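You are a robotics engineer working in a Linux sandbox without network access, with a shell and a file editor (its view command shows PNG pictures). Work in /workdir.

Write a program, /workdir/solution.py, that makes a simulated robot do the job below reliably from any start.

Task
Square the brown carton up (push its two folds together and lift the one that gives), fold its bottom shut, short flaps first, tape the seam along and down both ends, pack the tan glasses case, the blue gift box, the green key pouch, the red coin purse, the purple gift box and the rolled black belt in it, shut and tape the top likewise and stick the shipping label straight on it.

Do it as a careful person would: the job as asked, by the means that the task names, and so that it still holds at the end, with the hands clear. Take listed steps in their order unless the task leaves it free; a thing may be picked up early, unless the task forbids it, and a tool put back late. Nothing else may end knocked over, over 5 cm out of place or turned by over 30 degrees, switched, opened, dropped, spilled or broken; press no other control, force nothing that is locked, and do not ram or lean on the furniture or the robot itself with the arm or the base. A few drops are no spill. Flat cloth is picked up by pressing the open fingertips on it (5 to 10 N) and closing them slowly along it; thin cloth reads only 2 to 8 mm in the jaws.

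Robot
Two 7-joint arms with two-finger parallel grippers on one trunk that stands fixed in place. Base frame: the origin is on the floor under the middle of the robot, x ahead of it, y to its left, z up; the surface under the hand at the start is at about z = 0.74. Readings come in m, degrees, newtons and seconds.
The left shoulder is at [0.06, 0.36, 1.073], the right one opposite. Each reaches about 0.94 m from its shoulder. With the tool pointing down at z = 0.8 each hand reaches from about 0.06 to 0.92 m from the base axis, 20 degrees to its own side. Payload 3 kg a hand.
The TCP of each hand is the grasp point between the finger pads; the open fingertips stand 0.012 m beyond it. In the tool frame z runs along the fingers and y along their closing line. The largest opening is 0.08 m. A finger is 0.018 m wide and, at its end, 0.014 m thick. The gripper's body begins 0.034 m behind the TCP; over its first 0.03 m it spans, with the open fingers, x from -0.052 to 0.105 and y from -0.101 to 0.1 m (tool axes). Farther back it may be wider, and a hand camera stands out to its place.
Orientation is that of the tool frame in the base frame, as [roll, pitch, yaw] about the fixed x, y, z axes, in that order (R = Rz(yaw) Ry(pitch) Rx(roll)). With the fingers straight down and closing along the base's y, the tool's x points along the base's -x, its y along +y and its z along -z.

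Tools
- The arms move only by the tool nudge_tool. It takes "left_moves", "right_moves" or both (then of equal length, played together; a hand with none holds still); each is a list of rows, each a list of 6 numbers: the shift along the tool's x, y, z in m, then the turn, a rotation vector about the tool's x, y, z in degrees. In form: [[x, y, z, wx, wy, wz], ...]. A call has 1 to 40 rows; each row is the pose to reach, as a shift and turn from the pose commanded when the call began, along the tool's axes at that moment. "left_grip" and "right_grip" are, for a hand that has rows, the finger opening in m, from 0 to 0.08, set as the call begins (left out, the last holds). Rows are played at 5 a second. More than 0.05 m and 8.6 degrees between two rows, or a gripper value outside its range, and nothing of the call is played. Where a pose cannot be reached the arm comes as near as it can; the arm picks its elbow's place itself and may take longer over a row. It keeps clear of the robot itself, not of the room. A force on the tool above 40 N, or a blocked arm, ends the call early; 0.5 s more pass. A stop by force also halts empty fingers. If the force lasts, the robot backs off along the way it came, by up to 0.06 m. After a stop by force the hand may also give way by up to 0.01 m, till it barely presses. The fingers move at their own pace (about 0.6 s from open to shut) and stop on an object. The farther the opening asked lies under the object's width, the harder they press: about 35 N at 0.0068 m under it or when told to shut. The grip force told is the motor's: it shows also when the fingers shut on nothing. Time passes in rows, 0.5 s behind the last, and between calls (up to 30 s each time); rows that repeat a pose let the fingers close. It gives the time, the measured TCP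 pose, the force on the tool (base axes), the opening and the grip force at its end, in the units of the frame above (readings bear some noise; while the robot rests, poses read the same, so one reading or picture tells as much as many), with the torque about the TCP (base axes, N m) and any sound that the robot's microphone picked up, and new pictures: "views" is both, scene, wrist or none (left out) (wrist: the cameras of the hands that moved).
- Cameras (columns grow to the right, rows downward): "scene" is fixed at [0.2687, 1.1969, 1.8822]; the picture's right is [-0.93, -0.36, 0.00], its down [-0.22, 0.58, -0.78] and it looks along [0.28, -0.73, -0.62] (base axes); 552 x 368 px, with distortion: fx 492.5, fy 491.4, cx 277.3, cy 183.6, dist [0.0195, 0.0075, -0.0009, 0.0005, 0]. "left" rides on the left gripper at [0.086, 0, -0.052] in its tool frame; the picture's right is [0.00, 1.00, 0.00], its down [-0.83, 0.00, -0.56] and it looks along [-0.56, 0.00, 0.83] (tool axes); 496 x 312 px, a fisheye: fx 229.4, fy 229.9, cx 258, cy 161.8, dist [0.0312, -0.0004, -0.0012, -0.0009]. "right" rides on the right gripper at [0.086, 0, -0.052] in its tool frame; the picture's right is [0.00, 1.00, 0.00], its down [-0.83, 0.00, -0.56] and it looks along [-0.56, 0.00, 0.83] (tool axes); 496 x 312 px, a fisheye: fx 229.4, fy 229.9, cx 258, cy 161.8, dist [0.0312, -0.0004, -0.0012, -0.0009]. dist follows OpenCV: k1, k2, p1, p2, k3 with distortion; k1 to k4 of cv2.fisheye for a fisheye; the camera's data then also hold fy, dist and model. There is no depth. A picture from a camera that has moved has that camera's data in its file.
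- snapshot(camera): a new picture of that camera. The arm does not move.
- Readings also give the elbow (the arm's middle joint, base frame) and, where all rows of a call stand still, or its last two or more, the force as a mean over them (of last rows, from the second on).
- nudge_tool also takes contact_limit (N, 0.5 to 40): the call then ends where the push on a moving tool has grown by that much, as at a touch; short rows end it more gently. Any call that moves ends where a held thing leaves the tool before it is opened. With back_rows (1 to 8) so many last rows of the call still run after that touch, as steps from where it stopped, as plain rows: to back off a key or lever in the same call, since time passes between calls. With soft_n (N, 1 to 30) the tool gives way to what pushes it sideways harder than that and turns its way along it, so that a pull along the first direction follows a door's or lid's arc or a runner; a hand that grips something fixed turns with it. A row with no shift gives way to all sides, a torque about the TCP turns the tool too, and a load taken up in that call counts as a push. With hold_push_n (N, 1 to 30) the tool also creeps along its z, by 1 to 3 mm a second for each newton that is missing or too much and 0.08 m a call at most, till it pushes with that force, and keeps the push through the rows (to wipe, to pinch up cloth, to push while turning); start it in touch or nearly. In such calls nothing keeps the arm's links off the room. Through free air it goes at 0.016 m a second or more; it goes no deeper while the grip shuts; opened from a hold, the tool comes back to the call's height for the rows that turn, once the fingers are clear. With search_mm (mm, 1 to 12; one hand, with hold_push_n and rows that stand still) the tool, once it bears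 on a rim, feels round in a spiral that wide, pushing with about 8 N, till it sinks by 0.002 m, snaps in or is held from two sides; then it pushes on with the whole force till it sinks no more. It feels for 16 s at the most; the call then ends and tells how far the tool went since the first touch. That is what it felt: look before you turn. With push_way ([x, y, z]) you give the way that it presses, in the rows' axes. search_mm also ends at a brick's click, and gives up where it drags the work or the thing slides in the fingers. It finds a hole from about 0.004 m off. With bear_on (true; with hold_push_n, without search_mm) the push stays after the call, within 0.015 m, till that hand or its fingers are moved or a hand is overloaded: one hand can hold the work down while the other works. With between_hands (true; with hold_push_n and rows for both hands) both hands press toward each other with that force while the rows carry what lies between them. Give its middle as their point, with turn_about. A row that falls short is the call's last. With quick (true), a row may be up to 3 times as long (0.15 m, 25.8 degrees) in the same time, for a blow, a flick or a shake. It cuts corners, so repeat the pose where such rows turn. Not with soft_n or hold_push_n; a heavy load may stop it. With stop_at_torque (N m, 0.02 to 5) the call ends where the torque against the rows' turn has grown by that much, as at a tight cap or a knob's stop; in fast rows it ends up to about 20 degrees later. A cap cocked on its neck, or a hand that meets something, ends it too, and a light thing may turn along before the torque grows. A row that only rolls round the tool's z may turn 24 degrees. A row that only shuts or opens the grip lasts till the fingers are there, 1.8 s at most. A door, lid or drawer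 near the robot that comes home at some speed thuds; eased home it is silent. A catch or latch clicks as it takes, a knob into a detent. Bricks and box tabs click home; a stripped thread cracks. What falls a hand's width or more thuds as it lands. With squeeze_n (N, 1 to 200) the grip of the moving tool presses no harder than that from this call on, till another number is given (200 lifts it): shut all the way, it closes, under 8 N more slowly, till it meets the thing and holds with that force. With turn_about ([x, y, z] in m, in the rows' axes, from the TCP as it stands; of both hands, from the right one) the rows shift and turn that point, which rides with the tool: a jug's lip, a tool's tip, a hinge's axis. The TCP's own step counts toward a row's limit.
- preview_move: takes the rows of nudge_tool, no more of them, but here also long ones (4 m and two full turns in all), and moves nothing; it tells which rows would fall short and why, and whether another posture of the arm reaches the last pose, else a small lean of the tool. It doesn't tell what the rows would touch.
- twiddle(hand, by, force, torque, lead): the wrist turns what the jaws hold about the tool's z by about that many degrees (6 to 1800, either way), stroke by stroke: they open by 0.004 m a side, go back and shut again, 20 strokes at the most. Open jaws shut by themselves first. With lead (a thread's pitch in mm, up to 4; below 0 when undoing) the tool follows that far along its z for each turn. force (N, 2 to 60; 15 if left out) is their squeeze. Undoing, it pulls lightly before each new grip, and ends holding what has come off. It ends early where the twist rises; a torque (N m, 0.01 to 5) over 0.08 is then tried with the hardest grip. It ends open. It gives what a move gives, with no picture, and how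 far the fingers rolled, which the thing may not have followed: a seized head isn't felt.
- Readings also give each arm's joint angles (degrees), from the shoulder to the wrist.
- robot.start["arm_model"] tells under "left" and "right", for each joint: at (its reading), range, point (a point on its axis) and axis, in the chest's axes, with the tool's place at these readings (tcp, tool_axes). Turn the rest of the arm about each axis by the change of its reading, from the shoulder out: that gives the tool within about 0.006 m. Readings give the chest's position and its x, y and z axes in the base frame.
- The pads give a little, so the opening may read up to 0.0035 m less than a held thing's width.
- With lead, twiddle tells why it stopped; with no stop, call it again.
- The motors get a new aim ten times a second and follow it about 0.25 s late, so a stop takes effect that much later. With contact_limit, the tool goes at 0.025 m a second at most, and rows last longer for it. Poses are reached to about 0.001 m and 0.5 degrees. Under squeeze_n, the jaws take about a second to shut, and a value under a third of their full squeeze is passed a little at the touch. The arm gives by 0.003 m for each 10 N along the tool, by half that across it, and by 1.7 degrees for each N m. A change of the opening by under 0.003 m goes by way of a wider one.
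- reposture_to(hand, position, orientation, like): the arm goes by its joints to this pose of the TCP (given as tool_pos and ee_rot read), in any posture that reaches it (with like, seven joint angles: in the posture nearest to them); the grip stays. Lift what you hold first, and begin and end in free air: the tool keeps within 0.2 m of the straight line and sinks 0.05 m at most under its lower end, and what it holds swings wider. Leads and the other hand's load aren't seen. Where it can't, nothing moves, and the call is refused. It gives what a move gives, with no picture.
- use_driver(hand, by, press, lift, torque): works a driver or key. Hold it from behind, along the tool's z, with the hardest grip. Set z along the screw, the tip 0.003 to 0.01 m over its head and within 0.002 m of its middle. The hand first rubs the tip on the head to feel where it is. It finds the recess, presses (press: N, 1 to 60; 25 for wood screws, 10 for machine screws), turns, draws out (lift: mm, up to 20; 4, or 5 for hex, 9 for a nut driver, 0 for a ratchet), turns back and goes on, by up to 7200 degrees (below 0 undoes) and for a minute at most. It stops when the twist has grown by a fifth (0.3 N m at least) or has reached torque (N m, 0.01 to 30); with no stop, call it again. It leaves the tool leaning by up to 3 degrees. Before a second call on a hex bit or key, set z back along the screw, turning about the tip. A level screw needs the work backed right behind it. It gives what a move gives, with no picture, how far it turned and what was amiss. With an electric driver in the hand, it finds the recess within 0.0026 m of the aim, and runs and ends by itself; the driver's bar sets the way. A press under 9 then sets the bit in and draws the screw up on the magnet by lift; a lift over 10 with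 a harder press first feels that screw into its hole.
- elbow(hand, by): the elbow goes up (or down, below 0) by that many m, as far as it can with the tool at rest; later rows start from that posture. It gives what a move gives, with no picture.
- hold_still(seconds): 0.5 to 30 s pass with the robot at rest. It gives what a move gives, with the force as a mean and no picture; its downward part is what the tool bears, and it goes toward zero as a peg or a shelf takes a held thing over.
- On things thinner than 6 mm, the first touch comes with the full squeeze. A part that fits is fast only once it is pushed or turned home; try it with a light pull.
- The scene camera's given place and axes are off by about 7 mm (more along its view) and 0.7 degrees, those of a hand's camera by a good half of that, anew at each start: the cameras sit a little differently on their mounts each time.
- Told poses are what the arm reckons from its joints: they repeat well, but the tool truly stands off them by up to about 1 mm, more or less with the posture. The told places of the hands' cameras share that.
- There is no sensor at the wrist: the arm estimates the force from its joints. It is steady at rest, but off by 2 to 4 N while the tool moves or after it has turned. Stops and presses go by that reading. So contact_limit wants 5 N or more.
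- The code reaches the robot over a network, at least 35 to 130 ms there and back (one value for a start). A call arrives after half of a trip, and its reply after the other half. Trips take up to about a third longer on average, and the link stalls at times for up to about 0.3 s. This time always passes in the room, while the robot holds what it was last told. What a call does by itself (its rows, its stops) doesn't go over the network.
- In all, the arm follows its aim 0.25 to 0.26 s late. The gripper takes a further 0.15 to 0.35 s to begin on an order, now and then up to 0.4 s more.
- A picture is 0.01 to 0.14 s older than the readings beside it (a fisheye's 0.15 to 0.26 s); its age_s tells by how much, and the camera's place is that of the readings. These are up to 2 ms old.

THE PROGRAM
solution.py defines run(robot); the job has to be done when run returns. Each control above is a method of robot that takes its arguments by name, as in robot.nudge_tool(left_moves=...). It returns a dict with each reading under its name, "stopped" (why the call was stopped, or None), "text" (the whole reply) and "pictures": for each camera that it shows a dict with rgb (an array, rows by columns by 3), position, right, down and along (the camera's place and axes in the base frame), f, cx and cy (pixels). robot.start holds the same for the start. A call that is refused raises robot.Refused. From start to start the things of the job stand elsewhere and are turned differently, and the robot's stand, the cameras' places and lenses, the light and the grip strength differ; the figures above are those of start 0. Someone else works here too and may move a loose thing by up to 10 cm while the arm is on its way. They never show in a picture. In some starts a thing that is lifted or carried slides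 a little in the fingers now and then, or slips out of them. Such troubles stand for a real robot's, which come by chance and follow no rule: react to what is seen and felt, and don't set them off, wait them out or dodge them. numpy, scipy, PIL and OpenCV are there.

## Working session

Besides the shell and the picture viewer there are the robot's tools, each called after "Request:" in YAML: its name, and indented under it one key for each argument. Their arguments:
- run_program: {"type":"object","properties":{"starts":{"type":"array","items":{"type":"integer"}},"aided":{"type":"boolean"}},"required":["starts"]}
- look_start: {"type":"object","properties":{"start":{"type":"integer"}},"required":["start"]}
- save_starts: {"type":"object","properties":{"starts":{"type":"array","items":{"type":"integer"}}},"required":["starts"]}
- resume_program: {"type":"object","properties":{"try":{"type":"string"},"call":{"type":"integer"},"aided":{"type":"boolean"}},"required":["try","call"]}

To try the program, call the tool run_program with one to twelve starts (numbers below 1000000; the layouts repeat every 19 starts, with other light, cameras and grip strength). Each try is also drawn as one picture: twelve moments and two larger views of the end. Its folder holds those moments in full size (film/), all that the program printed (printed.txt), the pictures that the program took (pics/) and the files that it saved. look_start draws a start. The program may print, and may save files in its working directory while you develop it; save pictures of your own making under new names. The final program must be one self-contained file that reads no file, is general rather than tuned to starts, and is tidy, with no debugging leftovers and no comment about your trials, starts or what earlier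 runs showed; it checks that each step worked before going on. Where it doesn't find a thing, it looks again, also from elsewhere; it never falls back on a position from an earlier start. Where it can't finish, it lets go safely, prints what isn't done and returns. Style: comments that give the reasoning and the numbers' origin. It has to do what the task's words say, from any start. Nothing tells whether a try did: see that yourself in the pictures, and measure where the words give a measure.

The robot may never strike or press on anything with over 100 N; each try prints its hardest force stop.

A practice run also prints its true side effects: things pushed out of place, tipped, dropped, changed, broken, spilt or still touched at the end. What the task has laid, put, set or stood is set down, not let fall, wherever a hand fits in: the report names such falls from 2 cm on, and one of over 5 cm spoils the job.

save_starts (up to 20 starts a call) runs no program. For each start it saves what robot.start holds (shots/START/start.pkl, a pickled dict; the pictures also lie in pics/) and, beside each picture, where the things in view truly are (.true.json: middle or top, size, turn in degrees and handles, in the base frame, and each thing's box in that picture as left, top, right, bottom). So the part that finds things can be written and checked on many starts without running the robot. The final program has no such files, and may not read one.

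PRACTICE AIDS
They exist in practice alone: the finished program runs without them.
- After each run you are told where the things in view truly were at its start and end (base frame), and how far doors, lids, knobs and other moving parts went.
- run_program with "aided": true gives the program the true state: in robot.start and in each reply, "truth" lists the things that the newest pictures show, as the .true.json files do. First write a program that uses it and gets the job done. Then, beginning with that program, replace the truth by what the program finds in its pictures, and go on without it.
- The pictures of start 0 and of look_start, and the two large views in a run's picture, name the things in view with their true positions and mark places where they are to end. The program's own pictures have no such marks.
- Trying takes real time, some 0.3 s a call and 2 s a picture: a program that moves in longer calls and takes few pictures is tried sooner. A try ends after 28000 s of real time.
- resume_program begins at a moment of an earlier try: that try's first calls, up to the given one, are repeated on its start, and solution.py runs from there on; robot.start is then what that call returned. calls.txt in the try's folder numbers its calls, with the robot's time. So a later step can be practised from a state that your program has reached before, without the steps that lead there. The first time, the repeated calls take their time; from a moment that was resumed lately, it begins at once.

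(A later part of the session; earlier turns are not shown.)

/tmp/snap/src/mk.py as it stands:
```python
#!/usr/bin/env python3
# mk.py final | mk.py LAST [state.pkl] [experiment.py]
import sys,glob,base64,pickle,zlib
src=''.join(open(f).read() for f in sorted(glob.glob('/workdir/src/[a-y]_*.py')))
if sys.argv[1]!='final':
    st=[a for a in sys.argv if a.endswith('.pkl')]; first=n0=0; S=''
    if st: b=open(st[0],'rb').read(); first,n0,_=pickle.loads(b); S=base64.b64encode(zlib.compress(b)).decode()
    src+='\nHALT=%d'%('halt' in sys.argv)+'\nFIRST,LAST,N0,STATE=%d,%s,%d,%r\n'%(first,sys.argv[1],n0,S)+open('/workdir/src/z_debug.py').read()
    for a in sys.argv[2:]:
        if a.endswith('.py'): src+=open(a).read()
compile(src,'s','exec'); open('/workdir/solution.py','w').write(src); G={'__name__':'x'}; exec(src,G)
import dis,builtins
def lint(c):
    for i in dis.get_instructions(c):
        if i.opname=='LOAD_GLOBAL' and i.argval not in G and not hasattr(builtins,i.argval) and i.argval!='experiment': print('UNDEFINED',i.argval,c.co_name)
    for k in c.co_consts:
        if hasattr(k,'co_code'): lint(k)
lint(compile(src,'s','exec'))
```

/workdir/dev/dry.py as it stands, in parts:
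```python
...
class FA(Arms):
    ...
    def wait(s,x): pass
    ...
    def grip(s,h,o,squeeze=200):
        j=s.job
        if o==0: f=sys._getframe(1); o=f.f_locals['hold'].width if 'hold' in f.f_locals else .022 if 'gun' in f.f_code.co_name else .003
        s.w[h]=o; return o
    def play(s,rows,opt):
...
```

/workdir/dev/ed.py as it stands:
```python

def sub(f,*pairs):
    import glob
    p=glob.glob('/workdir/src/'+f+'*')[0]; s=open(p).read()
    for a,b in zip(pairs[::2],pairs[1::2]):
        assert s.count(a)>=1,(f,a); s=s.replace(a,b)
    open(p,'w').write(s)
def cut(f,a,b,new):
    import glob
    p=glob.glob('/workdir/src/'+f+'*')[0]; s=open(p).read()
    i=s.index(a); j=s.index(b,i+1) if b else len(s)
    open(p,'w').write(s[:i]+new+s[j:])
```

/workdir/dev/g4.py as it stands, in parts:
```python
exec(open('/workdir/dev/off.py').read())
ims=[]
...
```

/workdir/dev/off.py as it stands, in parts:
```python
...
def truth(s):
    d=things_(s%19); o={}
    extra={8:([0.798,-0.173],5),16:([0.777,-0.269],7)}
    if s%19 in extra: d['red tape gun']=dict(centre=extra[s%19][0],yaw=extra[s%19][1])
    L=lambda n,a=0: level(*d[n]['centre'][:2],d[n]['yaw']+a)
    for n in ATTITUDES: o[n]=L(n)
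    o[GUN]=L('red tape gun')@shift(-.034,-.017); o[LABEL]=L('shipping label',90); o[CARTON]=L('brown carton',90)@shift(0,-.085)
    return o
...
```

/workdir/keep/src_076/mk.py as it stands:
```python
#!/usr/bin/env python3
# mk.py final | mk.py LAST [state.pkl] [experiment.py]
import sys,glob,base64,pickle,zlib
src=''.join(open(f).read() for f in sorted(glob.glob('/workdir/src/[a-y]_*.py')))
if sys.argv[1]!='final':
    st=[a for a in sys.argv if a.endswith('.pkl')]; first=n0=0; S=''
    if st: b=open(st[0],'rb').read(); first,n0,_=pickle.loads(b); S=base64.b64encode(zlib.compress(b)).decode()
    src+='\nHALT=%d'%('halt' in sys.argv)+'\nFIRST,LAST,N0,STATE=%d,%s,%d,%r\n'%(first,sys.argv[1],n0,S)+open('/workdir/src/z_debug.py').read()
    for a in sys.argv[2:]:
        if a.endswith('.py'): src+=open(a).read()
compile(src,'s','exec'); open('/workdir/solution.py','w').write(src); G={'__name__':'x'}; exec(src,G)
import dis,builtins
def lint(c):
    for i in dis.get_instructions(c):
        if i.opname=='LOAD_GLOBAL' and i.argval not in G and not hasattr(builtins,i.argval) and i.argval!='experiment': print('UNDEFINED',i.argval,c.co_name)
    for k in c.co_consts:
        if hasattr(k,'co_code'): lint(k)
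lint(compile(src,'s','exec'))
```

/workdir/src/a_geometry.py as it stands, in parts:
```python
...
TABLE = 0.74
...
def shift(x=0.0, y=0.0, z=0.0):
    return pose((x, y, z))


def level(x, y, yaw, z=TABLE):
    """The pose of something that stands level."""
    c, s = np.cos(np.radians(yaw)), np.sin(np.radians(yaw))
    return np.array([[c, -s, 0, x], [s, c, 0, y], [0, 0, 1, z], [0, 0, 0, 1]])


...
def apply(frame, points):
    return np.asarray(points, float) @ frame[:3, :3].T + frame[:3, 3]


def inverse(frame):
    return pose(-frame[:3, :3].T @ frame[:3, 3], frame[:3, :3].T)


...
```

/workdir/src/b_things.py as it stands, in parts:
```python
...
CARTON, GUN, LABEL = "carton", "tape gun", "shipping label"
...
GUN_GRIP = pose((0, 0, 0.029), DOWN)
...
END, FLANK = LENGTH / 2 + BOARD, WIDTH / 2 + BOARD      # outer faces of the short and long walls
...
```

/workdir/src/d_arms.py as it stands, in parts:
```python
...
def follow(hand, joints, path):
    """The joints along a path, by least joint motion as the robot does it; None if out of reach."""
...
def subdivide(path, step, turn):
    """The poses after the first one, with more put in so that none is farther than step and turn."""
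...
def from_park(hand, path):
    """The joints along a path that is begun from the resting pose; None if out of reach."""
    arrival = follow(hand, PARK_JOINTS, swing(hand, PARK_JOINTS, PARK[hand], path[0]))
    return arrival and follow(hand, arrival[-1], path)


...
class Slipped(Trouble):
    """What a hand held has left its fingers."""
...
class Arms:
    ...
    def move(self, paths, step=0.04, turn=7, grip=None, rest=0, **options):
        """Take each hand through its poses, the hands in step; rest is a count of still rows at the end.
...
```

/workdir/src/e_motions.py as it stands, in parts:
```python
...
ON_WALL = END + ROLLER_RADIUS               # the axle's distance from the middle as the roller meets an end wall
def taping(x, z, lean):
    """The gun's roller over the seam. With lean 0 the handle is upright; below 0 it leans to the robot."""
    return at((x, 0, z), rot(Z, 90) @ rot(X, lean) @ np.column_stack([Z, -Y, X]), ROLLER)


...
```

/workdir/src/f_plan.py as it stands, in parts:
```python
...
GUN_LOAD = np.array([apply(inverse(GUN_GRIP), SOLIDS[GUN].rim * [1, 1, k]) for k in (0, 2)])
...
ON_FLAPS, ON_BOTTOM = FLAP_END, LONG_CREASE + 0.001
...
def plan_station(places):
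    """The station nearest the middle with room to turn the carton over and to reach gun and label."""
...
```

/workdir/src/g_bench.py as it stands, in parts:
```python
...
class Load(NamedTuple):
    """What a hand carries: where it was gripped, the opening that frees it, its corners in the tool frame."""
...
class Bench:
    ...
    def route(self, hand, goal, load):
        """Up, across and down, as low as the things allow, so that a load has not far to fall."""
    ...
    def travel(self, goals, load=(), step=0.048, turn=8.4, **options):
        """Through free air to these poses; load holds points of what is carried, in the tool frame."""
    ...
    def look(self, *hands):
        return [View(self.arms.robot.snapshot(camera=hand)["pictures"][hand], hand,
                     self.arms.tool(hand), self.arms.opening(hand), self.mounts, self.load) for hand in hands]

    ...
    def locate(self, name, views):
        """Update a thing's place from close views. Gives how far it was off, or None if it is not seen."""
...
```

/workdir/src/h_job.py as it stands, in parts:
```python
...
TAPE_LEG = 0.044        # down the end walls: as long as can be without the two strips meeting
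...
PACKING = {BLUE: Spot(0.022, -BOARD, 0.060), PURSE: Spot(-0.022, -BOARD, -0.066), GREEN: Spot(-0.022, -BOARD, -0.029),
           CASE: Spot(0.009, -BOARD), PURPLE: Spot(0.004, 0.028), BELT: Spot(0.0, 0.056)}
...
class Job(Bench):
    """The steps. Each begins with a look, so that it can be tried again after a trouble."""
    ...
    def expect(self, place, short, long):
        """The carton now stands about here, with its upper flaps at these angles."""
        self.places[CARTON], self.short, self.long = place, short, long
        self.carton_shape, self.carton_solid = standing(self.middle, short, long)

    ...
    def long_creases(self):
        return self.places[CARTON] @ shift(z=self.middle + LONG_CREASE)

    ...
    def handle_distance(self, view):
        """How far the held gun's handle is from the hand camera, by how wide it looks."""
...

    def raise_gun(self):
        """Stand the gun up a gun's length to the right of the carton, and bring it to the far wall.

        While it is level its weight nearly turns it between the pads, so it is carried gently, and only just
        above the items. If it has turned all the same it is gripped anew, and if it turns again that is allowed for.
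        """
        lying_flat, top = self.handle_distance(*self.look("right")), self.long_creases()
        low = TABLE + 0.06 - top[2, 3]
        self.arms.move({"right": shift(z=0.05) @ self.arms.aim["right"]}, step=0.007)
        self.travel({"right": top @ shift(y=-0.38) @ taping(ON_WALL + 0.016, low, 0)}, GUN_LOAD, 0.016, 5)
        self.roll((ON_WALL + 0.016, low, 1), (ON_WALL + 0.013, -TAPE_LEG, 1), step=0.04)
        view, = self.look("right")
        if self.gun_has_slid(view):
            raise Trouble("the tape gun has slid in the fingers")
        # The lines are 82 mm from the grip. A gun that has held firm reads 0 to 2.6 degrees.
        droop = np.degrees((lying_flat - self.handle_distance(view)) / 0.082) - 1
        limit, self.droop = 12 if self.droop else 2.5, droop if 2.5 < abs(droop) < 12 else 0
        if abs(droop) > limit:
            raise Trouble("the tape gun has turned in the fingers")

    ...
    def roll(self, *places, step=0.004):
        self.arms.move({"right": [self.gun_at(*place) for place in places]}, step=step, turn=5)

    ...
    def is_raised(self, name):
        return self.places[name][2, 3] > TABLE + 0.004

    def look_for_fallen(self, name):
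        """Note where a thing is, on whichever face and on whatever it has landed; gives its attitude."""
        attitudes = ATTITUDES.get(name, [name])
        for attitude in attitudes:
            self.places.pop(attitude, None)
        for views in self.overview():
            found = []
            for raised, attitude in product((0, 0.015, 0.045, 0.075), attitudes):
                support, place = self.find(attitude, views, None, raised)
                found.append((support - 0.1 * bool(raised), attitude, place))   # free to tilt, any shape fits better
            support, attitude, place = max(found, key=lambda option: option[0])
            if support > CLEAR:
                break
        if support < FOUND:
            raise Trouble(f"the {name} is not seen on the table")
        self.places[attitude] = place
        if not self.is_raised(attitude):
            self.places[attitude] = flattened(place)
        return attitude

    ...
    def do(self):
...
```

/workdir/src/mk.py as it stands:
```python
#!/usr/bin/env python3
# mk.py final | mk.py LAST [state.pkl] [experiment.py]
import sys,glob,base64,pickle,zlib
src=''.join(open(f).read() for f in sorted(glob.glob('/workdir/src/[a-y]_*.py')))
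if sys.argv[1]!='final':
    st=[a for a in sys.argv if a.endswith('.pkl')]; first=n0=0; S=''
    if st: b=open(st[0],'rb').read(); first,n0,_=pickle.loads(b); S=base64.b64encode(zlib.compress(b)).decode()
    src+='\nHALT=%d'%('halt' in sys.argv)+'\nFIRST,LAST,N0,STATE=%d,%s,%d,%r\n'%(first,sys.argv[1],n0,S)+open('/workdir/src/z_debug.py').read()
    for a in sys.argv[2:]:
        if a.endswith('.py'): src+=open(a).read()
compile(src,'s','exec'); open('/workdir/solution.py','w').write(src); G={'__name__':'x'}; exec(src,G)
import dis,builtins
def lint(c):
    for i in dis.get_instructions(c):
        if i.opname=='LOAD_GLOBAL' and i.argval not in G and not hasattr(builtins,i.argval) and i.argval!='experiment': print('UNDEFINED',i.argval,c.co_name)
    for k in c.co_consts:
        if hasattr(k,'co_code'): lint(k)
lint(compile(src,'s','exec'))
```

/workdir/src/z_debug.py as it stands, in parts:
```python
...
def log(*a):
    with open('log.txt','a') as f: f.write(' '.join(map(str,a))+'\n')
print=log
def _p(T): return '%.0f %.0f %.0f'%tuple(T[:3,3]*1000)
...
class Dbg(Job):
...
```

View /workdir/v/m.png

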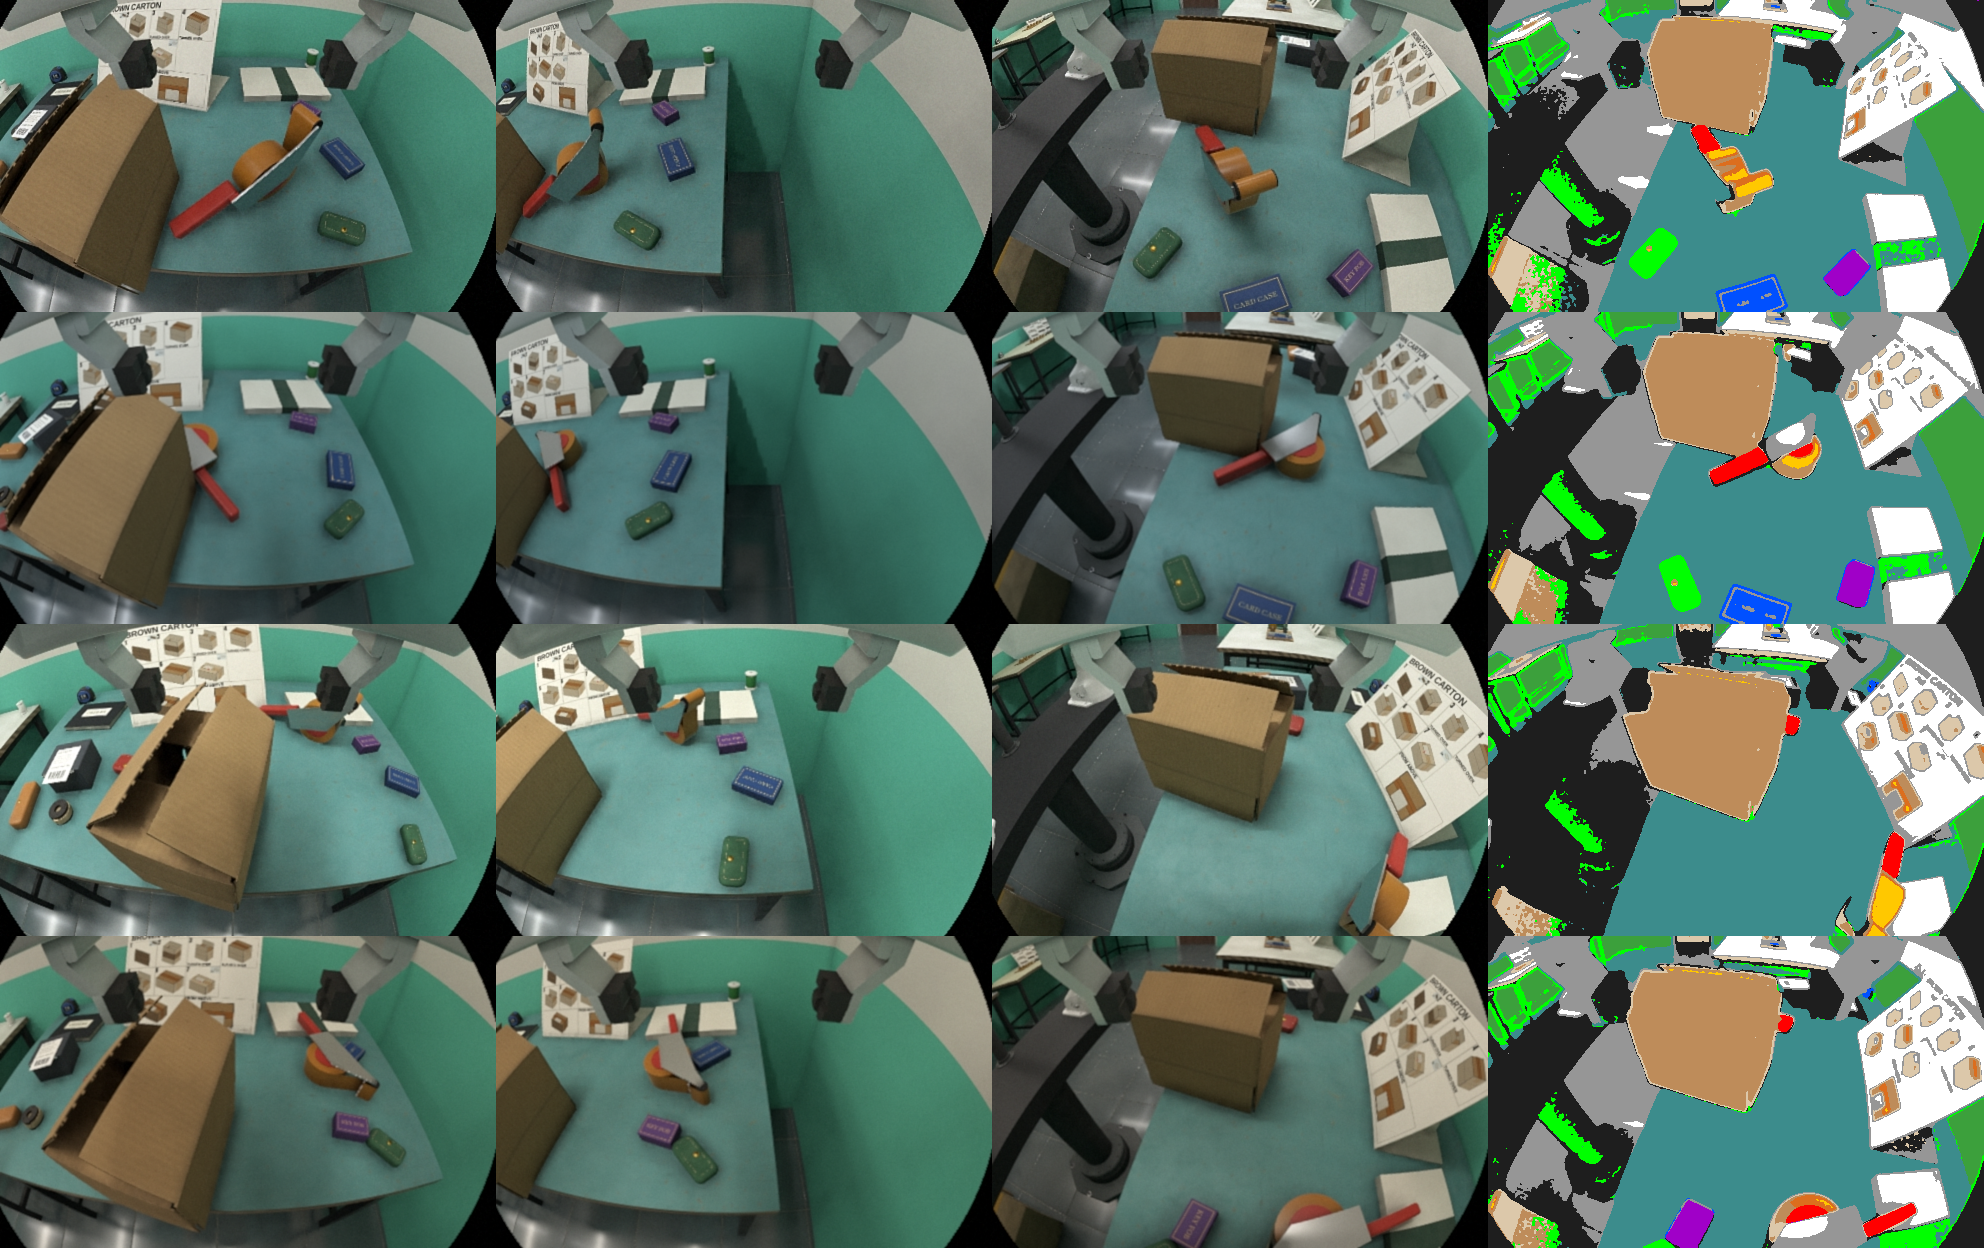

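```bash
cd /workdir; python3 - <<'E'
exec(open('dev/ed.py').read())
cut('h_','    def raise_gun(self):','        view, = self.look("right")','''    def raise_gun(self):
        """Turn the gun away from the carton, stand it up there, and bring it to the far wall.

        While it is level its weight nearly turns it between the pads, so it is carried gently, and only just
        above the items. If it has turned all the same it is gripped anew, and if it turns again that is allowed for.
        """
        lying_flat, top = self.handle_distance(*self.look("right")), self.long_creases()
        low = TABLE + 0.06 - top[2, 3]
        self.arms.move({"right": shift(z=0.05) @ self.arms.aim["right"]}, step=0.007)
        for tool in (level(END, -0.29, -65, low - 0.01) @ GUN_GRIP, shift(y=-0.38) @ taping(ON_WALL + 0.016, low, 0)):
            self.travel({"right": top @ tool}, GUN_LOAD, 0.016, 5)
        self.roll((ON_WALL + 0.016, low, 1), (ON_WALL + 0.013, -TAPE_LEG, 1), step=0.04)
''')
sub('h_','''        self.places[attitude] = place
        if not self.is_raised(attitude):
''','''        for other in PACKING.keys() & self.places.keys():       # it may have knocked them aside
            self.locate(other, views)
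        self.places[attitude] = place
        if not self.is_raised(attitude):
''')
E
cat > dev/g3.py <<'E'
exec(open('/workdir/dev/off.py').read())
class A:
    def joints(s,h): return s.q
for k in range(19):
    P=truth(k); j=Job.__new__(Job); j.places=P; j.leaflet=[]; j.station=plan_station(P); j.middle=ON_FLAPS; j.droop=0; j.load=Load(GUN,'right',0,0,0)
    j.expect(j.station,None,50); j.arms=A(); g=P[GUN]@GUN_GRIP; j.arms.aim={'right':shift(z=.05)@g}; j.arms.q=from_park('right',[g])[-1]
    top=j.long_creases(); low=TABLE+.06-top[2,3]; o=[]
    for tool in (level(END, -0.29, -65, low - 0.01) @ GUN_GRIP, shift(y=-0.38) @ taping(ON_WALL + 0.016, low, 0)):
        w=j.route('right',top@tool,GUN_LOAD); o+=[len(subdivide([j.arms.aim['right']]+w,.016,5)),max(int(1000*(apply(t,np.vstack(GUN_LOAD))[:,2].min()-TABLE)) for t in w[2:-2]),'roll',max(int(abs(np.degrees(np.arcsin(t[2,1])))) for t in w)]
        j.arms.aim['right']=w[-1]; j.arms.q=follow('right',j.arms.q,w)[-1]; o.append(np.round(j.arms.q))
    print(k,*o)
E
python3 dev/g3.py
```

```text
0 18 50 roll 0 [ 18.  38. -14. 104.  14.  39.  73.] 26 21 roll 8 [-32.  48.  14.  85.  75.  92.  48.]
1 18 50 roll 0 [ 17.  38. -13. 104.  12.  39.  74.] 26 51 roll 8 [-31.  48.  12.  85.  76.  92.  48.]
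2 18 50 roll 0 [ 18.  38. -15. 104.  14.  39.  73.] 26 51 roll 8 [-29.  48.  10.  85.  77.  93.  48.]
3 18 50 roll 0 [ 18.  38. -15. 104.  14.  39.  73.] 26 51 roll 8 [-29.  48.  10.  85.  77.  93.  48.]
4 18 50 roll 0 [25. 43. -7. 94.  7. 44. 86.] 26 51 roll 8 [-25.  49.  24.  87.  76.  79.  48.]
5 18 50 roll 0 [ 21.  40. -11. 101.  11.  41.  78.] 26 51 roll 8 [-27.  47.  15.  87.  77.  88.  48.]
6 26 50 roll 0 [ 19.  38. -15. 104.  15.  40.  72.] 26 51 roll 8 [-29.  48.   9.  85.  78.  94.  48.]
7 18 50 roll 0 [23. 41. -9. 97.  9. 42. 82.] 26 51 roll 8 [-25.  48.  19.  88.  77.  83.  48.]
8 26 50 roll 0 [ 19.  39. -12. 103.  12.  40.  76.] 26 51 roll 8 [-29.  47.  13.  87.  77.  90.  48.]
9 18 50 roll 0 [ 17.  38. -12. 104.  12.  39.  75.] 26 51 roll 8 [-31.  48.  13.  85.  76.  91.  48.]
10 26 50 roll 0 [ 19.  38. -15. 104.  15.  39.  72.] 26 51 roll 8 [-29.  48.   9.  85.  78.  94.  48.]
11 18 50 roll 0 [ 18.  38. -12. 103.  12.  40.  76.] 26 51 roll 8 [-29.  48.  13.  86.  76.  90.  48.]
12 18 50 roll 0 [ 18.  38. -12. 103.  12.  40.  76.] 26 51 roll 8 [-29.  48.  13.  86.  76.  90.  48.]
13 18 50 roll 0 [ 16.  38. -11. 104.  11.  39.  75.] 26 51 roll 8 [-32.  48.  14.  85.  75.  91.  48.]
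14 26 50 roll 0 [ 19.  39. -12. 103.  12.  40.  76.] 26 51 roll 8 [-28.  47.  13.  87.  77.  90.  48.]
15 18 50 roll 0 [ 18.  38. -14. 104.  14.  39.  73.] 26 21 roll 8 [-32.  48.  14.  85.  75.  91.  48.]
16 26 50 roll 0 [ 18.  38. -14. 104.  14.  39.  73.] 26 51 roll 8 [-30.  48.  10.  85.  77.  93.  48.]
17 18 50 roll 0 [ 19.  39. -11. 102.  11.  40.  78.] 26 51 roll 8 [-29.  47.  15.  87.  76.  89.  48.]
18 18 50 roll 0 [ 18.  38. -14. 104.  14.  39.  73.] 26 51 roll 8 [-30.  48.  10.  85.  77.  93.  48.]
```

```bash
cd /workdir; python3 - <<'E'
exec(open('dev/ed.py').read())
sub('h_','self.travel({"right": top @ tool}, GUN_LOAD, 0.016, 5)','self.travel({"right": top @ tool}, GUN_LOAD, 0.016, 6.5)')
E
cat > dev/x2.py <<'E'

def experiment(job):
    global TRIES
    TRIES=14
    arms=job.arms; play=arms.play; S=dict(todo=None,n=0,bad=0)
    def hooked(rows,opt):
        f=__import__('sys')._getframe(1); names=[]
        while f: names.append(f.f_code.co_name); f=f.f_back
        if 'raise_gun' in names and 'travel' in names:
            if S['todo'] is None:
                r=np.random.default_rng(int(job.places[LABEL][0,3]*1e6))
                S['todo']=[r.uniform(0,15),r.uniform(15,30),r.uniform(30,45),r.uniform(45,60),r.uniform(25,55)]
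            if not S['todo']: raise KeyError('halt')
            P=[np.degrees(np.arcsin(min(1,r['right'][2,0]))) for r in rows]
            if max(P)>60 and S.get('load') is not job.load:
                t=S['todo'].pop(0); S['load']=job.load; k=np.argmin(abs(np.array(P)-t))+1; play(rows[:k],opt)
                G=arms.aim['right']@inverse(GUN_GRIP); tip=apply(G,(.188,-.02,0)); yaw=np.degrees(np.arctan2(-G[0,1],G[1,1])); land=level(*tip[:2],yaw)@shift(-.188,.02)
                log('DROP %d/%d'%(k,len(rows)),'pitch %.0f'%P[k-1],'expect',_p(land),round(yaw))
                arms.grip('right',.03); w=arms.grip('right',0); arms.wait(1)
                if w<.01: raise Slipped('test slip')
                return play(rows[k:]+rows[-1:],opt)
        return play(rows,opt)
    arms.play=hooked
    wd=Job.withdraw
    def withdraw(s,t):
        S['bad']+=(not isinstance(t,Slipped) and 'fingers' not in str(t))+3*('not seen on' in str(t))
        if S['bad']>3: raise KeyError('halt')
        wd(s,t)
    Dbg.withdraw=withdraw
    job.do()
E
src/mk.py 7 dev/x2.py
```

```text
(no output)
```

Request:
run_program:
  starts: [308,311,314,321,309,320]
  aided: true

```text
start 308: the program ran to its end; ended at 643 s after 234 calls; force stops 0; side effects: none; picture: runs/078_start308/film.png
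truly, at the start (base frame, m): brown carton middle [0.652, 0.251, 0.742], turned -68.0 degrees; tan glasses case middle [0.719, 0.694, 0.756], turned -99.0 degrees; brown carton inside top [0.61, 0.234, 0.828], turned -68.0 degrees; blue gift box middle [0.772, -0.292, 0.751], turned 25.0 degrees; green key pouch middle [0.603, -0.247, 0.751], turned -114.0 degrees; red coin purse middle [0.626, 0.457, 0.752], turned 143.0 degrees; purple gift box middle [0.926, -0.238, 0.754], turned 44.0 degrees; rolled black belt middle [0.87, 0.68, 0.755], turned 101.0 degrees; shipping label middle [0.839, 0.538, 0.815], turned -97.0 degrees; brown carton back bottom flap middle [0.629, 0.058, 0.752], turned to 0.0 degrees (shut 90.0, open 0.0); brown carton back wall middle [0.716, 0.093, 0.752], turned to 178.0 degrees (shut 90.0, open 0.0); brown carton front bottom flap middle [0.565, 0.215, 0.742], turned to 0.0 degrees (shut 90.0, open 0.0); brown carton left bottom flap middle [0.555, 0.249, 0.749], turned to 0.0 degrees (shut 90.0, open 0.0); red tape gun middle [0.755, -0.088, 0.769], turned -8.0 degrees; brown carton back top flap middle [0.803, 0.129, 0.752], turned to 0.0 degrees (shut 90.0, open 0.0); brown carton left wall middle [0.638, 0.283, 0.749], turned to 2.0 degrees (shut 90.0, open 0.0)
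truly, at the end (base frame, m): brown carton middle [0.608, 0.079, 0.876], turned -8.0 degrees; tan glasses case middle [0.719, 0.694, 0.756], turned -99.0 degrees; brown carton inside top [0.62, 0.165, 0.921], turned -8.0 degrees; blue gift box middle [0.783, -0.312, 0.751], turned 34.0 degrees; green key pouch middle [0.603, -0.247, 0.751], turned -114.0 degrees; red coin purse middle [0.687, 0.491, 0.752], turned 143.0 degrees; purple gift box middle [0.956, -0.257, 0.754], turned 51.0 degrees; rolled black belt middle [0.87, 0.68, 0.755], turned 101.0 degrees; shipping label middle [0.839, 0.538, 0.815], turned -97.0 degrees; label feeder middle [0.865, 0.534, 0.777], turned -97.0 degrees; brown carton back bottom flap middle [0.634, 0.216, 0.953], turned to 53.0 degrees (shut 90.0, open 0.0); brown carton back wall middle [0.639, 0.25, 0.876], turned to 92.3 degrees (shut 90.0, open 0.0)
truly, parts that move: brown carton back bottom flap turns from 90 (shut) to 0 (open) degrees: 0 at the start, 0 to 89.6 on the way, 53 at the end; brown carton back wall turns from 90 (shut) to 0 (open) degrees: 178 at the start, 48.3 to 178 on the way, 92.3 at the end; brown carton front bottom flap turns from 90 (shut) to 0 (open) degrees: 0 at the start, 0 to 89.5 on the way, 52.9 at the end; brown carton left bottom flap turns from 90 (shut) to 0 (open) degrees: 0 at the start, 0 to 149.5 on the way, 90.9 at the end; brown carton back top flap turns from 90 (shut) to 0 (open) degrees: 0 at the start, 0 to 1.7 on the way, 1.4 at the end; brown carton left wall turns from 90 (shut) to 0 (open) degrees: 2 at the start, 2 to 131.7 on the way, 87.7 at the end; brown carton left top flap turns from 90 (shut) to 0 (open) degrees: 0 at the start, 0 to 0.2 on the way, 0.1 at the end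; brown carton front top flap turns from 90 (shut) to 0 (open) degrees: 0 at the start, 0 to 1.1 on the way, 1 at the end

start 311: the program ran to its end; ended at 757 s after 301 calls; force stops 0; side effects: none; picture: runs/078_start311/film.png
truly, at the start (base frame, m): brown carton middle [0.648, 0.231, 0.742], turned -72.0 degrees; tan glasses case middle [0.84, 0.696, 0.756], turned -89.0 degrees; brown carton inside top [0.605, 0.217, 0.828], turned -72.0 degrees; blue gift box middle [0.772, -0.286, 0.751], turned -13.0 degrees; green key pouch middle [0.649, -0.262, 0.751], turned -54.0 degrees; red coin purse middle [0.608, 0.428, 0.752], turned -59.0 degrees; purple gift box middle [0.935, -0.232, 0.754], turned -110.0 degrees; rolled black belt middle [0.664, 0.572, 0.755], turned -11.0 degrees; shipping label middle [0.873, 0.543, 0.815], turned -118.0 degrees; brown carton left bottom flap middle [0.552, 0.237, 0.749], turned to 0.0 degrees (shut 90.0, open 0.0); brown carton back bottom flap middle [0.61, 0.04, 0.752], turned to 0.0 degrees (shut 90.0, open 0.0); brown carton back wall middle [0.699, 0.069, 0.752], turned to 178.0 degrees (shut 90.0, open 0.0); red tape gun middle [0.768, -0.097, 0.769], turned 2.0 degrees; brown carton front bottom flap middle [0.558, 0.202, 0.742], turned to 0.0 degrees (shut 90.0, open 0.0); brown carton left wall middle [0.637, 0.264, 0.749], turned to 2.0 degrees (shut 90.0, open 0.0); brown carton back top flap middle [0.789, 0.097, 0.752], turned to 0.0 degrees (shut 90.0, open 0.0)
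truly, at the end (base frame, m): brown carton middle [0.611, 0.05, 0.876], turned -9.0 degrees; tan glasses case middle [0.84, 0.696, 0.756], turned -89.0 degrees; brown carton inside top [0.624, 0.136, 0.921], turned -9.0 degrees; blue gift box middle [0.796, -0.391, 0.751], turned 54.0 degrees; green key pouch middle [0.649, -0.263, 0.751], turned -54.0 degrees; red coin purse middle [0.616, 0.454, 0.752], turned -59.0 degrees; purple gift box middle [0.935, -0.232, 0.754], turned -110.0 degrees; rolled black belt middle [0.664, 0.572, 0.755], turned -11.0 degrees; shipping label middle [0.873, 0.543, 0.815], turned -118.0 degrees; label feeder middle [0.896, 0.531, 0.777], turned -118.0 degrees; brown carton back bottom flap middle [0.639, 0.186, 0.953], turned to 53.4 degrees (shut 90.0, open 0.0); brown carton back wall middle [0.645, 0.22, 0.876], turned to 92.3 degrees (shut 90.0, open 0.0)
truly, parts that move: brown carton left bottom flap turns from 90 (shut) to 0 (open) degrees: 0 at the start, 0 to 151 on the way, 91.8 at the end; brown carton back bottom flap turns from 90 (shut) to 0 (open) degrees: 0 at the start, 0 to 90.2 on the way, 53.4 at the end; brown carton back wall turns from 90 (shut) to 0 (open) degrees: 178 at the start, 48.1 to 178 on the way, 92.3 at the end; brown carton front bottom flap turns from 90 (shut) to 0 (open) degrees: 0 at the start, 0 to 90.3 on the way, 53.4 at the end; brown carton left wall turns from 90 (shut) to 0 (open) degrees: 2 at the start, 2 to 131.9 on the way, 87.7 at the end; brown carton back top flap turns from 90 (shut) to 0 (open) degrees: 0 at the start, -0.2 to 1.7 on the way, 1.7 at the end; brown carton left top flap turns from 90 (shut) to 0 (open) degrees: 0 at the start, 0 to 0.1 on the way, 0.1 at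 the end; brown carton front top flap turns from 90 (shut) to 0 (open) degrees: 0 at the start, 0 to 1.4 on the way, 0.8 at the end

start 314: the program ran to its end; ended at 622 s after 247 calls; force stops 0; side effects: order carton back bottom is still touched; order carton front bottom is still touched; order gun is still touched; picture: runs/078_start314/film.png
truly, at the start (base frame, m): brown carton middle [0.661, 0.109, 0.742], turned -77.0 degrees; tan glasses case middle [0.684, 0.504, 0.756], turned -168.0 degrees; brown carton inside top [0.617, 0.099, 0.828], turned -77.0 degrees; blue gift box middle [0.778, -0.435, 0.751], turned 63.0 degrees; green key pouch middle [0.593, -0.416, 0.751], turned 174.0 degrees; red coin purse middle [0.886, 0.221, 0.752], turned -104.0 degrees; purple gift box middle [0.891, -0.411, 0.754], turned 103.0 degrees; rolled black belt middle [0.673, 0.353, 0.755], turned 165.0 degrees; shipping label middle [0.769, 0.365, 0.815], turned -82.0 degrees; brown carton back bottom flap middle [0.607, -0.078, 0.752], turned to 0.0 degrees (shut 90.0, open 0.0); brown carton back wall middle [0.699, -0.057, 0.752], turned to 178.0 degrees (shut 90.0, open 0.0); brown carton left bottom flap middle [0.565, 0.123, 0.749], turned to 0.0 degrees (shut 90.0, open 0.0); brown carton left wall middle [0.653, 0.143, 0.749], turned to 2.0 degrees (shut 90.0, open 0.0); brown carton front bottom flap middle [0.569, 0.088, 0.742], turned to 0.0 degrees (shut 90.0, open 0.0); brown carton back top flap middle [0.79, -0.036, 0.752], turned to 0.0 degrees (shut 90.0, open 0.0); red tape gun middle [0.794, -0.251, 0.769], turned 17.0 degrees
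truly, at the end (base frame, m): brown carton middle [0.624, -0.077, 0.876], turned -13.0 degrees; tan glasses case middle [0.684, 0.504, 0.756], turned -168.0 degrees; blue gift box middle [0.824, -0.455, 0.751], turned 65.0 degrees; green key pouch middle [0.592, -0.416, 0.751], turned 174.0 degrees; red coin purse middle [0.826, 0.208, 0.752], turned -105.0 degrees; purple gift box middle [0.891, -0.411, 0.754], turned 103.0 degrees; rolled black belt middle [0.673, 0.353, 0.755], turned 165.0 degrees; shipping label middle [0.769, 0.365, 0.815], turned -82.0 degrees; brown carton left bottom flap middle [0.57, 0.024, 0.922], turned to 91.3 degrees (shut 90.0, open 0.0); red tape gun middle [0.724, -0.372, 0.889], turned -87.0 degrees; brown carton front bottom flap middle [0.634, -0.035, 0.928], turned to 88.5 degrees (shut 90.0, open 0.0); brown carton back bottom flap middle [0.66, 0.049, 0.928], turned to 88.6 degrees (shut 90.0, open 0.0); brown carton left wall middle [0.528, 0.035, 0.876], turned to 87.7 degrees (shut 90.0, open 0.0); brown carton back wall middle [0.67, 0.091, 0.876], turned to 92.3 degrees (shut 90.0, open 0.0); brown carton right bottom flap middle [0.724, -0.01, 0.923], turned to 90.8 degrees (shut 90.0, open 0.0); brown carton left top flap middle [0.529, 0.035, 0.786], turned to -0.0 degrees (shut 90.0, open 0.0)
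truly, parts that move: brown carton back bottom flap turns from 90 (shut) to 0 (open) degrees: 0 at the start, 0 to 88.6 on the way, 88.6 at the end; brown carton back wall turns from 90 (shut) to 0 (open) degrees: 178 at the start, 48.3 to 178 on the way, 92.3 at the end; brown carton left bottom flap turns from 90 (shut) to 0 (open) degrees: 0 at the start, 0 to 150.2 on the way, 91.3 at the end; brown carton left wall turns from 90 (shut) to 0 (open) degrees: 2 at the start, 2 to 131.8 on the way, 87.7 at the end; brown carton front bottom flap turns from 90 (shut) to 0 (open) degrees: 0 at the start, 0 to 88.6 on the way, 88.5 at the end; brown carton back top flap turns from 90 (shut) to 0 (open) degrees: 0 at the start, 0 to 1.6 on the way, 1.6 at the end; brown carton left top flap turns from 90 (shut) to 0 (open) degrees: 0 at the start, 0 to 0 on the way, -0 at the end; brown carton front top flap turns from 90 (shut) to 0 (open) degrees: 0 at the start, 0 to 1.2 on the way, 1.2 at the end

start 321: the program ran to its end; ended at 611 s after 230 calls; force stops 0; side effects: order carton back bottom is still touched; order carton front bottom is still touched; picture: runs/078_start321/film.png
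truly, at the start (base frame, m): brown carton middle [0.707, 0.202, 0.742], turned -95.0 degrees; tan glasses case middle [0.674, 0.571, 0.756], turned -76.0 degrees; brown carton inside top [0.662, 0.206, 0.828], turned -95.0 degrees; blue gift box middle [0.893, -0.335, 0.751], turned 131.0 degrees; green key pouch middle [0.629, -0.357, 0.751], turned 39.0 degrees; red coin purse middle [0.938, 0.274, 0.752], turned -107.0 degrees; purple gift box middle [0.747, -0.323, 0.754], turned -83.0 degrees; rolled black belt middle [0.69, 0.435, 0.755], turned -145.0 degrees; shipping label middle [0.857, 0.453, 0.815], turned -75.0 degrees; red tape gun middle [0.797, -0.169, 0.769], turned -4.0 degrees; brown carton right bottom flap middle [0.599, 0.005, 0.745], turned to -0.0 degrees (shut 90.0, open 0.0); brown carton left bottom flap middle [0.62, 0.245, 0.749], turned to 0.0 degrees (shut 90.0, open 0.0); brown carton back wall middle [0.692, 0.033, 0.752], turned to 178.0 degrees (shut 90.0, open 0.0); brown carton back bottom flap middle [0.599, 0.041, 0.752], turned to 0.0 degrees (shut 90.0, open 0.0); brown carton front bottom flap middle [0.613, 0.21, 0.742], turned to 0.0 degrees (shut 90.0, open 0.0); brown carton back top flap middle [0.786, 0.024, 0.752], turned to 0.0 degrees (shut 90.0, open 0.0)
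truly, at the end (base frame, m): brown carton middle [0.62, -0.033, 0.876], turned -12.0 degrees; tan glasses case middle [0.674, 0.571, 0.756], turned -76.0 degrees; brown carton inside top [0.638, 0.052, 0.921], turned -12.0 degrees; blue gift box middle [0.893, -0.335, 0.751], turned 131.0 degrees; green key pouch middle [0.629, -0.357, 0.751], turned 39.0 degrees; red coin purse middle [0.812, 0.275, 0.752], turned -107.0 degrees; purple gift box middle [0.797, -0.326, 0.754], turned -85.0 degrees; rolled black belt middle [0.69, 0.435, 0.755], turned -145.0 degrees; shipping label middle [0.857, 0.453, 0.815], turned -75.0 degrees; brown carton left bottom flap middle [0.563, 0.066, 0.922], turned to 91.1 degrees (shut 90.0, open 0.0); red tape gun middle [0.74, -0.313, 0.783], turned -80.0 degrees; brown carton front bottom flap middle [0.629, 0.01, 0.93], turned to 85.8 degrees (shut 90.0, open 0.0); brown carton back bottom flap middle [0.653, 0.094, 0.931], turned to 84.9 degrees (shut 90.0, open 0.0); brown carton left wall middle [0.522, 0.077, 0.876], turned to 87.7 degrees (shut 90.0, open 0.0); brown carton back wall middle [0.662, 0.136, 0.876], turned to 92.3 degrees (shut 90.0, open 0.0); brown carton right bottom flap middle [0.718, 0.037, 0.923], turned to 90.8 degrees (shut 90.0, open 0.0)
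truly, parts that move: brown carton right bottom flap turns from 90 (shut) to 0 (open) degrees: -0 at the start, -0 to 149.5 on the way, 90.8 at the end; brown carton left bottom flap turns from 90 (shut) to 0 (open) degrees: 0 at the start, 0 to 149.9 on the way, 91.1 at the end; brown carton back wall turns from 90 (shut) to 0 (open) degrees: 178 at the start, 48.3 to 178 on the way, 92.3 at the end; brown carton back bottom flap turns from 90 (shut) to 0 (open) degrees: 0 at the start, 0 to 89.8 on the way, 84.9 at the end; brown carton front bottom flap turns from 90 (shut) to 0 (open) degrees: 0 at the start, 0 to 90.1 on the way, 85.8 at the end; brown carton back top flap turns from 90 (shut) to 0 (open) degrees: 0 at the start, 0 to 1.6 on the way, 1.5 at the end; brown carton left wall turns from 90 (shut) to 0 (open) degrees: 2 at the start, 2 to 131.7 on the way, 87.7 at the end; brown carton left top flap turns from 90 (shut) to 0 (open) degrees: 0 at the start, 0 to 0 on the way, 0 at the end

start 309: the program ran to its end; ended at 537 s after 195 calls; force stops 0; side effects: none; picture: runs/078_start309/film.png
truly, at the start (base frame, m): brown carton middle [0.743, 0.198, 0.742], turned -98.0 degrees; tan glasses case middle [0.701, 0.576, 0.756], turned 5.0 degrees; brown carton inside top [0.699, 0.204, 0.828], turned -98.0 degrees; blue gift box middle [0.823, -0.374, 0.751], turned -111.0 degrees; green key pouch middle [0.696, -0.303, 0.751], turned -1.0 degrees; red coin purse middle [0.74, 0.378, 0.752], turned -2.0 degrees; purple gift box middle [0.921, -0.34, 0.754], turned -179.0 degrees; rolled black belt middle [0.63, 0.402, 0.755], turned -79.0 degrees; shipping label middle [0.868, 0.401, 0.815], turned -89.0 degrees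; brown carton back bottom flap middle [0.627, 0.042, 0.752], turned to 0.0 degrees (shut 90.0, open 0.0); brown carton back wall middle [0.72, 0.029, 0.752], turned to 178.0 degrees (shut 90.0, open 0.0); brown carton left bottom flap middle [0.659, 0.245, 0.749], turned to 0.0 degrees (shut 90.0, open 0.0); brown carton front bottom flap middle [0.65, 0.21, 0.742], turned to 0.0 degrees (shut 90.0, open 0.0); red tape gun middle [0.725, -0.173, 0.769], turned 5.0 degrees; brown carton left wall middle [0.748, 0.232, 0.749], turned to 2.0 degrees (shut 90.0, open 0.0); brown carton back top flap middle [0.813, 0.017, 0.752], turned to 0.0 degrees (shut 90.0, open 0.0)
truly, at the end (base frame, m): brown carton middle [0.619, -0.009, 0.876], turned -11.0 degrees; tan glasses case middle [0.701, 0.576, 0.756], turned 5.0 degrees; brown carton inside top [0.636, 0.076, 0.921], turned -11.0 degrees; blue gift box middle [0.823, -0.374, 0.751], turned -111.0 degrees; green key pouch middle [0.644, -0.313, 0.751], turned 7.0 degrees; red coin purse middle [0.74, 0.378, 0.752], turned -2.0 degrees; purple gift box middle [0.924, -0.349, 0.754], turned 171.0 degrees; rolled black belt middle [0.63, 0.402, 0.755], turned -79.0 degrees; shipping label middle [0.868, 0.401, 0.815], turned -89.0 degrees; label feeder middle [0.894, 0.401, 0.777], turned -89.0 degrees
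truly, parts that move: brown carton back bottom flap turns from 90 (shut) to 0 (open) degrees: 0 at the start, 0 to 90.1 on the way, 53.3 at the end; brown carton back wall turns from 90 (shut) to 0 (open) degrees: 178 at the start, 48.1 to 178 on the way, 92.3 at the end; brown carton left bottom flap turns from 90 (shut) to 0 (open) degrees: 0 at the start, 0 to 150 on the way, 91.2 at the end; brown carton front bottom flap turns from 90 (shut) to 0 (open) degrees: 0 at the start, 0 to 89.7 on the way, 53.1 at the end; brown carton left wall turns from 90 (shut) to 0 (open) degrees: 2 at the start, 2 to 131.9 on the way, 87.7 at the end; brown carton back top flap turns from 90 (shut) to 0 (open) degrees: 0 at the start, 0 to 1.7 on the way, 1.4 at the end; brown carton front top flap turns from 90 (shut) to 0 (open) degrees: 0 at the start, 0 to 1.2 on the way, 1 at the end; brown carton right bottom flap turns from 90 (shut) to 0 (open) degrees: -0 at the start, -0 to 149.9 on the way, 91.1 at the end

start 320: the program ran to its end; ended at 682 s after 283 calls; force stops 0; side effects: order carton back bottom is still touched; order carton front bottom is still touched; order gun is still touched; picture: runs/078_start320/film.png
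truly, at the start (base frame, m): brown carton middle [0.669, 0.104, 0.742], turned -92.0 degrees; tan glasses case middle [0.71, 0.363, 0.756], turned -109.0 degrees; brown carton inside top [0.624, 0.106, 0.828], turned -92.0 degrees; blue gift box middle [0.634, -0.452, 0.751], turned 81.0 degrees; green key pouch middle [0.746, -0.416, 0.751], turned -7.0 degrees; red coin purse middle [0.595, 0.32, 0.752], turned -87.0 degrees; purple gift box middle [0.917, -0.451, 0.754], turned -139.0 degrees; rolled black belt middle [0.601, 0.54, 0.755], turned -67.0 degrees; shipping label middle [0.83, 0.424, 0.815], turned -101.0 degrees; brown carton back bottom flap middle [0.57, -0.063, 0.752], turned to 0.0 degrees (shut 90.0, open 0.0); brown carton back wall middle [0.664, -0.065, 0.752], turned to 178.0 degrees (shut 90.0, open 0.0); red tape gun middle [0.777, -0.269, 0.769], turned 7.0 degrees; brown carton back top flap middle [0.758, -0.068, 0.752], turned to 0.0 degrees (shut 90.0, open 0.0); brown carton left bottom flap middle [0.58, 0.142, 0.749], turned to 0.0 degrees (shut 90.0, open 0.0); brown carton left wall middle [0.67, 0.139, 0.749], turned to 2.0 degrees (shut 90.0, open 0.0); brown carton front bottom flap middle [0.575, 0.107, 0.742], turned to 0.0 degrees (shut 90.0, open 0.0)
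truly, at the end (base frame, m): brown carton middle [0.624, -0.077, 0.876], turned -14.0 degrees; tan glasses case middle [0.71, 0.363, 0.756], turned -109.0 degrees; brown carton inside top [0.645, 0.007, 0.921], turned -14.0 degrees; blue gift box middle [0.606, -0.45, 0.751], turned 69.0 degrees; green key pouch middle [0.758, -0.486, 0.751], turned -2.0 degrees; red coin purse middle [0.595, 0.32, 0.752], turned -87.0 degrees; purple gift box middle [0.917, -0.451, 0.754], turned -139.0 degrees; rolled black belt middle [0.601, 0.54, 0.755], turned -67.0 degrees; shipping label middle [0.83, 0.424, 0.815], turned -101.0 degrees; brown carton left bottom flap middle [0.571, 0.023, 0.922], turned to 90.9 degrees (shut 90.0, open 0.0); red tape gun middle [0.729, -0.383, 0.939], turned -88.0 degrees; brown carton front bottom flap middle [0.634, -0.036, 0.928], turned to 88.8 degrees (shut 90.0, open 0.0); brown carton back bottom flap middle [0.661, 0.048, 0.928], turned to 88.8 degrees (shut 90.0, open 0.0); brown carton left wall middle [0.53, 0.035, 0.876], turned to 87.7 degrees (shut 90.0, open 0.0); brown carton back wall middle [0.672, 0.09, 0.876], turned to 92.3 degrees (shut 90.0, open 0.0); brown carton right bottom flap middle [0.725, -0.011, 0.923], turned to 90.5 degrees (shut 90.0, open 0.0)
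truly, parts that move: brown carton back bottom flap turns from 90 (shut) to 0 (open) degrees: 0 at the start, 0 to 89.3 on the way, 88.8 at the end; brown carton back wall turns from 90 (shut) to 0 (open) degrees: 178 at the start, 47.8 to 178 on the way, 92.3 at the end; brown carton back top flap turns from 90 (shut) to 0 (open) degrees: 0 at the start, 0 to 1.9 on the way, 1.5 at the end; brown carton left bottom flap turns from 90 (shut) to 0 (open) degrees: 0 at the start, 0 to 149.8 on the way, 90.9 at the end; brown carton left wall turns from 90 (shut) to 0 (open) degrees: 2 at the start, 2 to 132.2 on the way, 87.7 at the end; brown carton front bottom flap turns from 90 (shut) to 0 (open) degrees: 0 at the start, 0 to 89.6 on the way, 88.8 at the end; brown carton front top flap turns from 90 (shut) to 0 (open) degrees: 0 at the start, 0 to 1.1 on the way, 0.9 at the end; brown carton left top flap turns from 90 (shut) to 0 (open) degrees: 0 at the start, 0 to 0 on the way, -0 at the end
```

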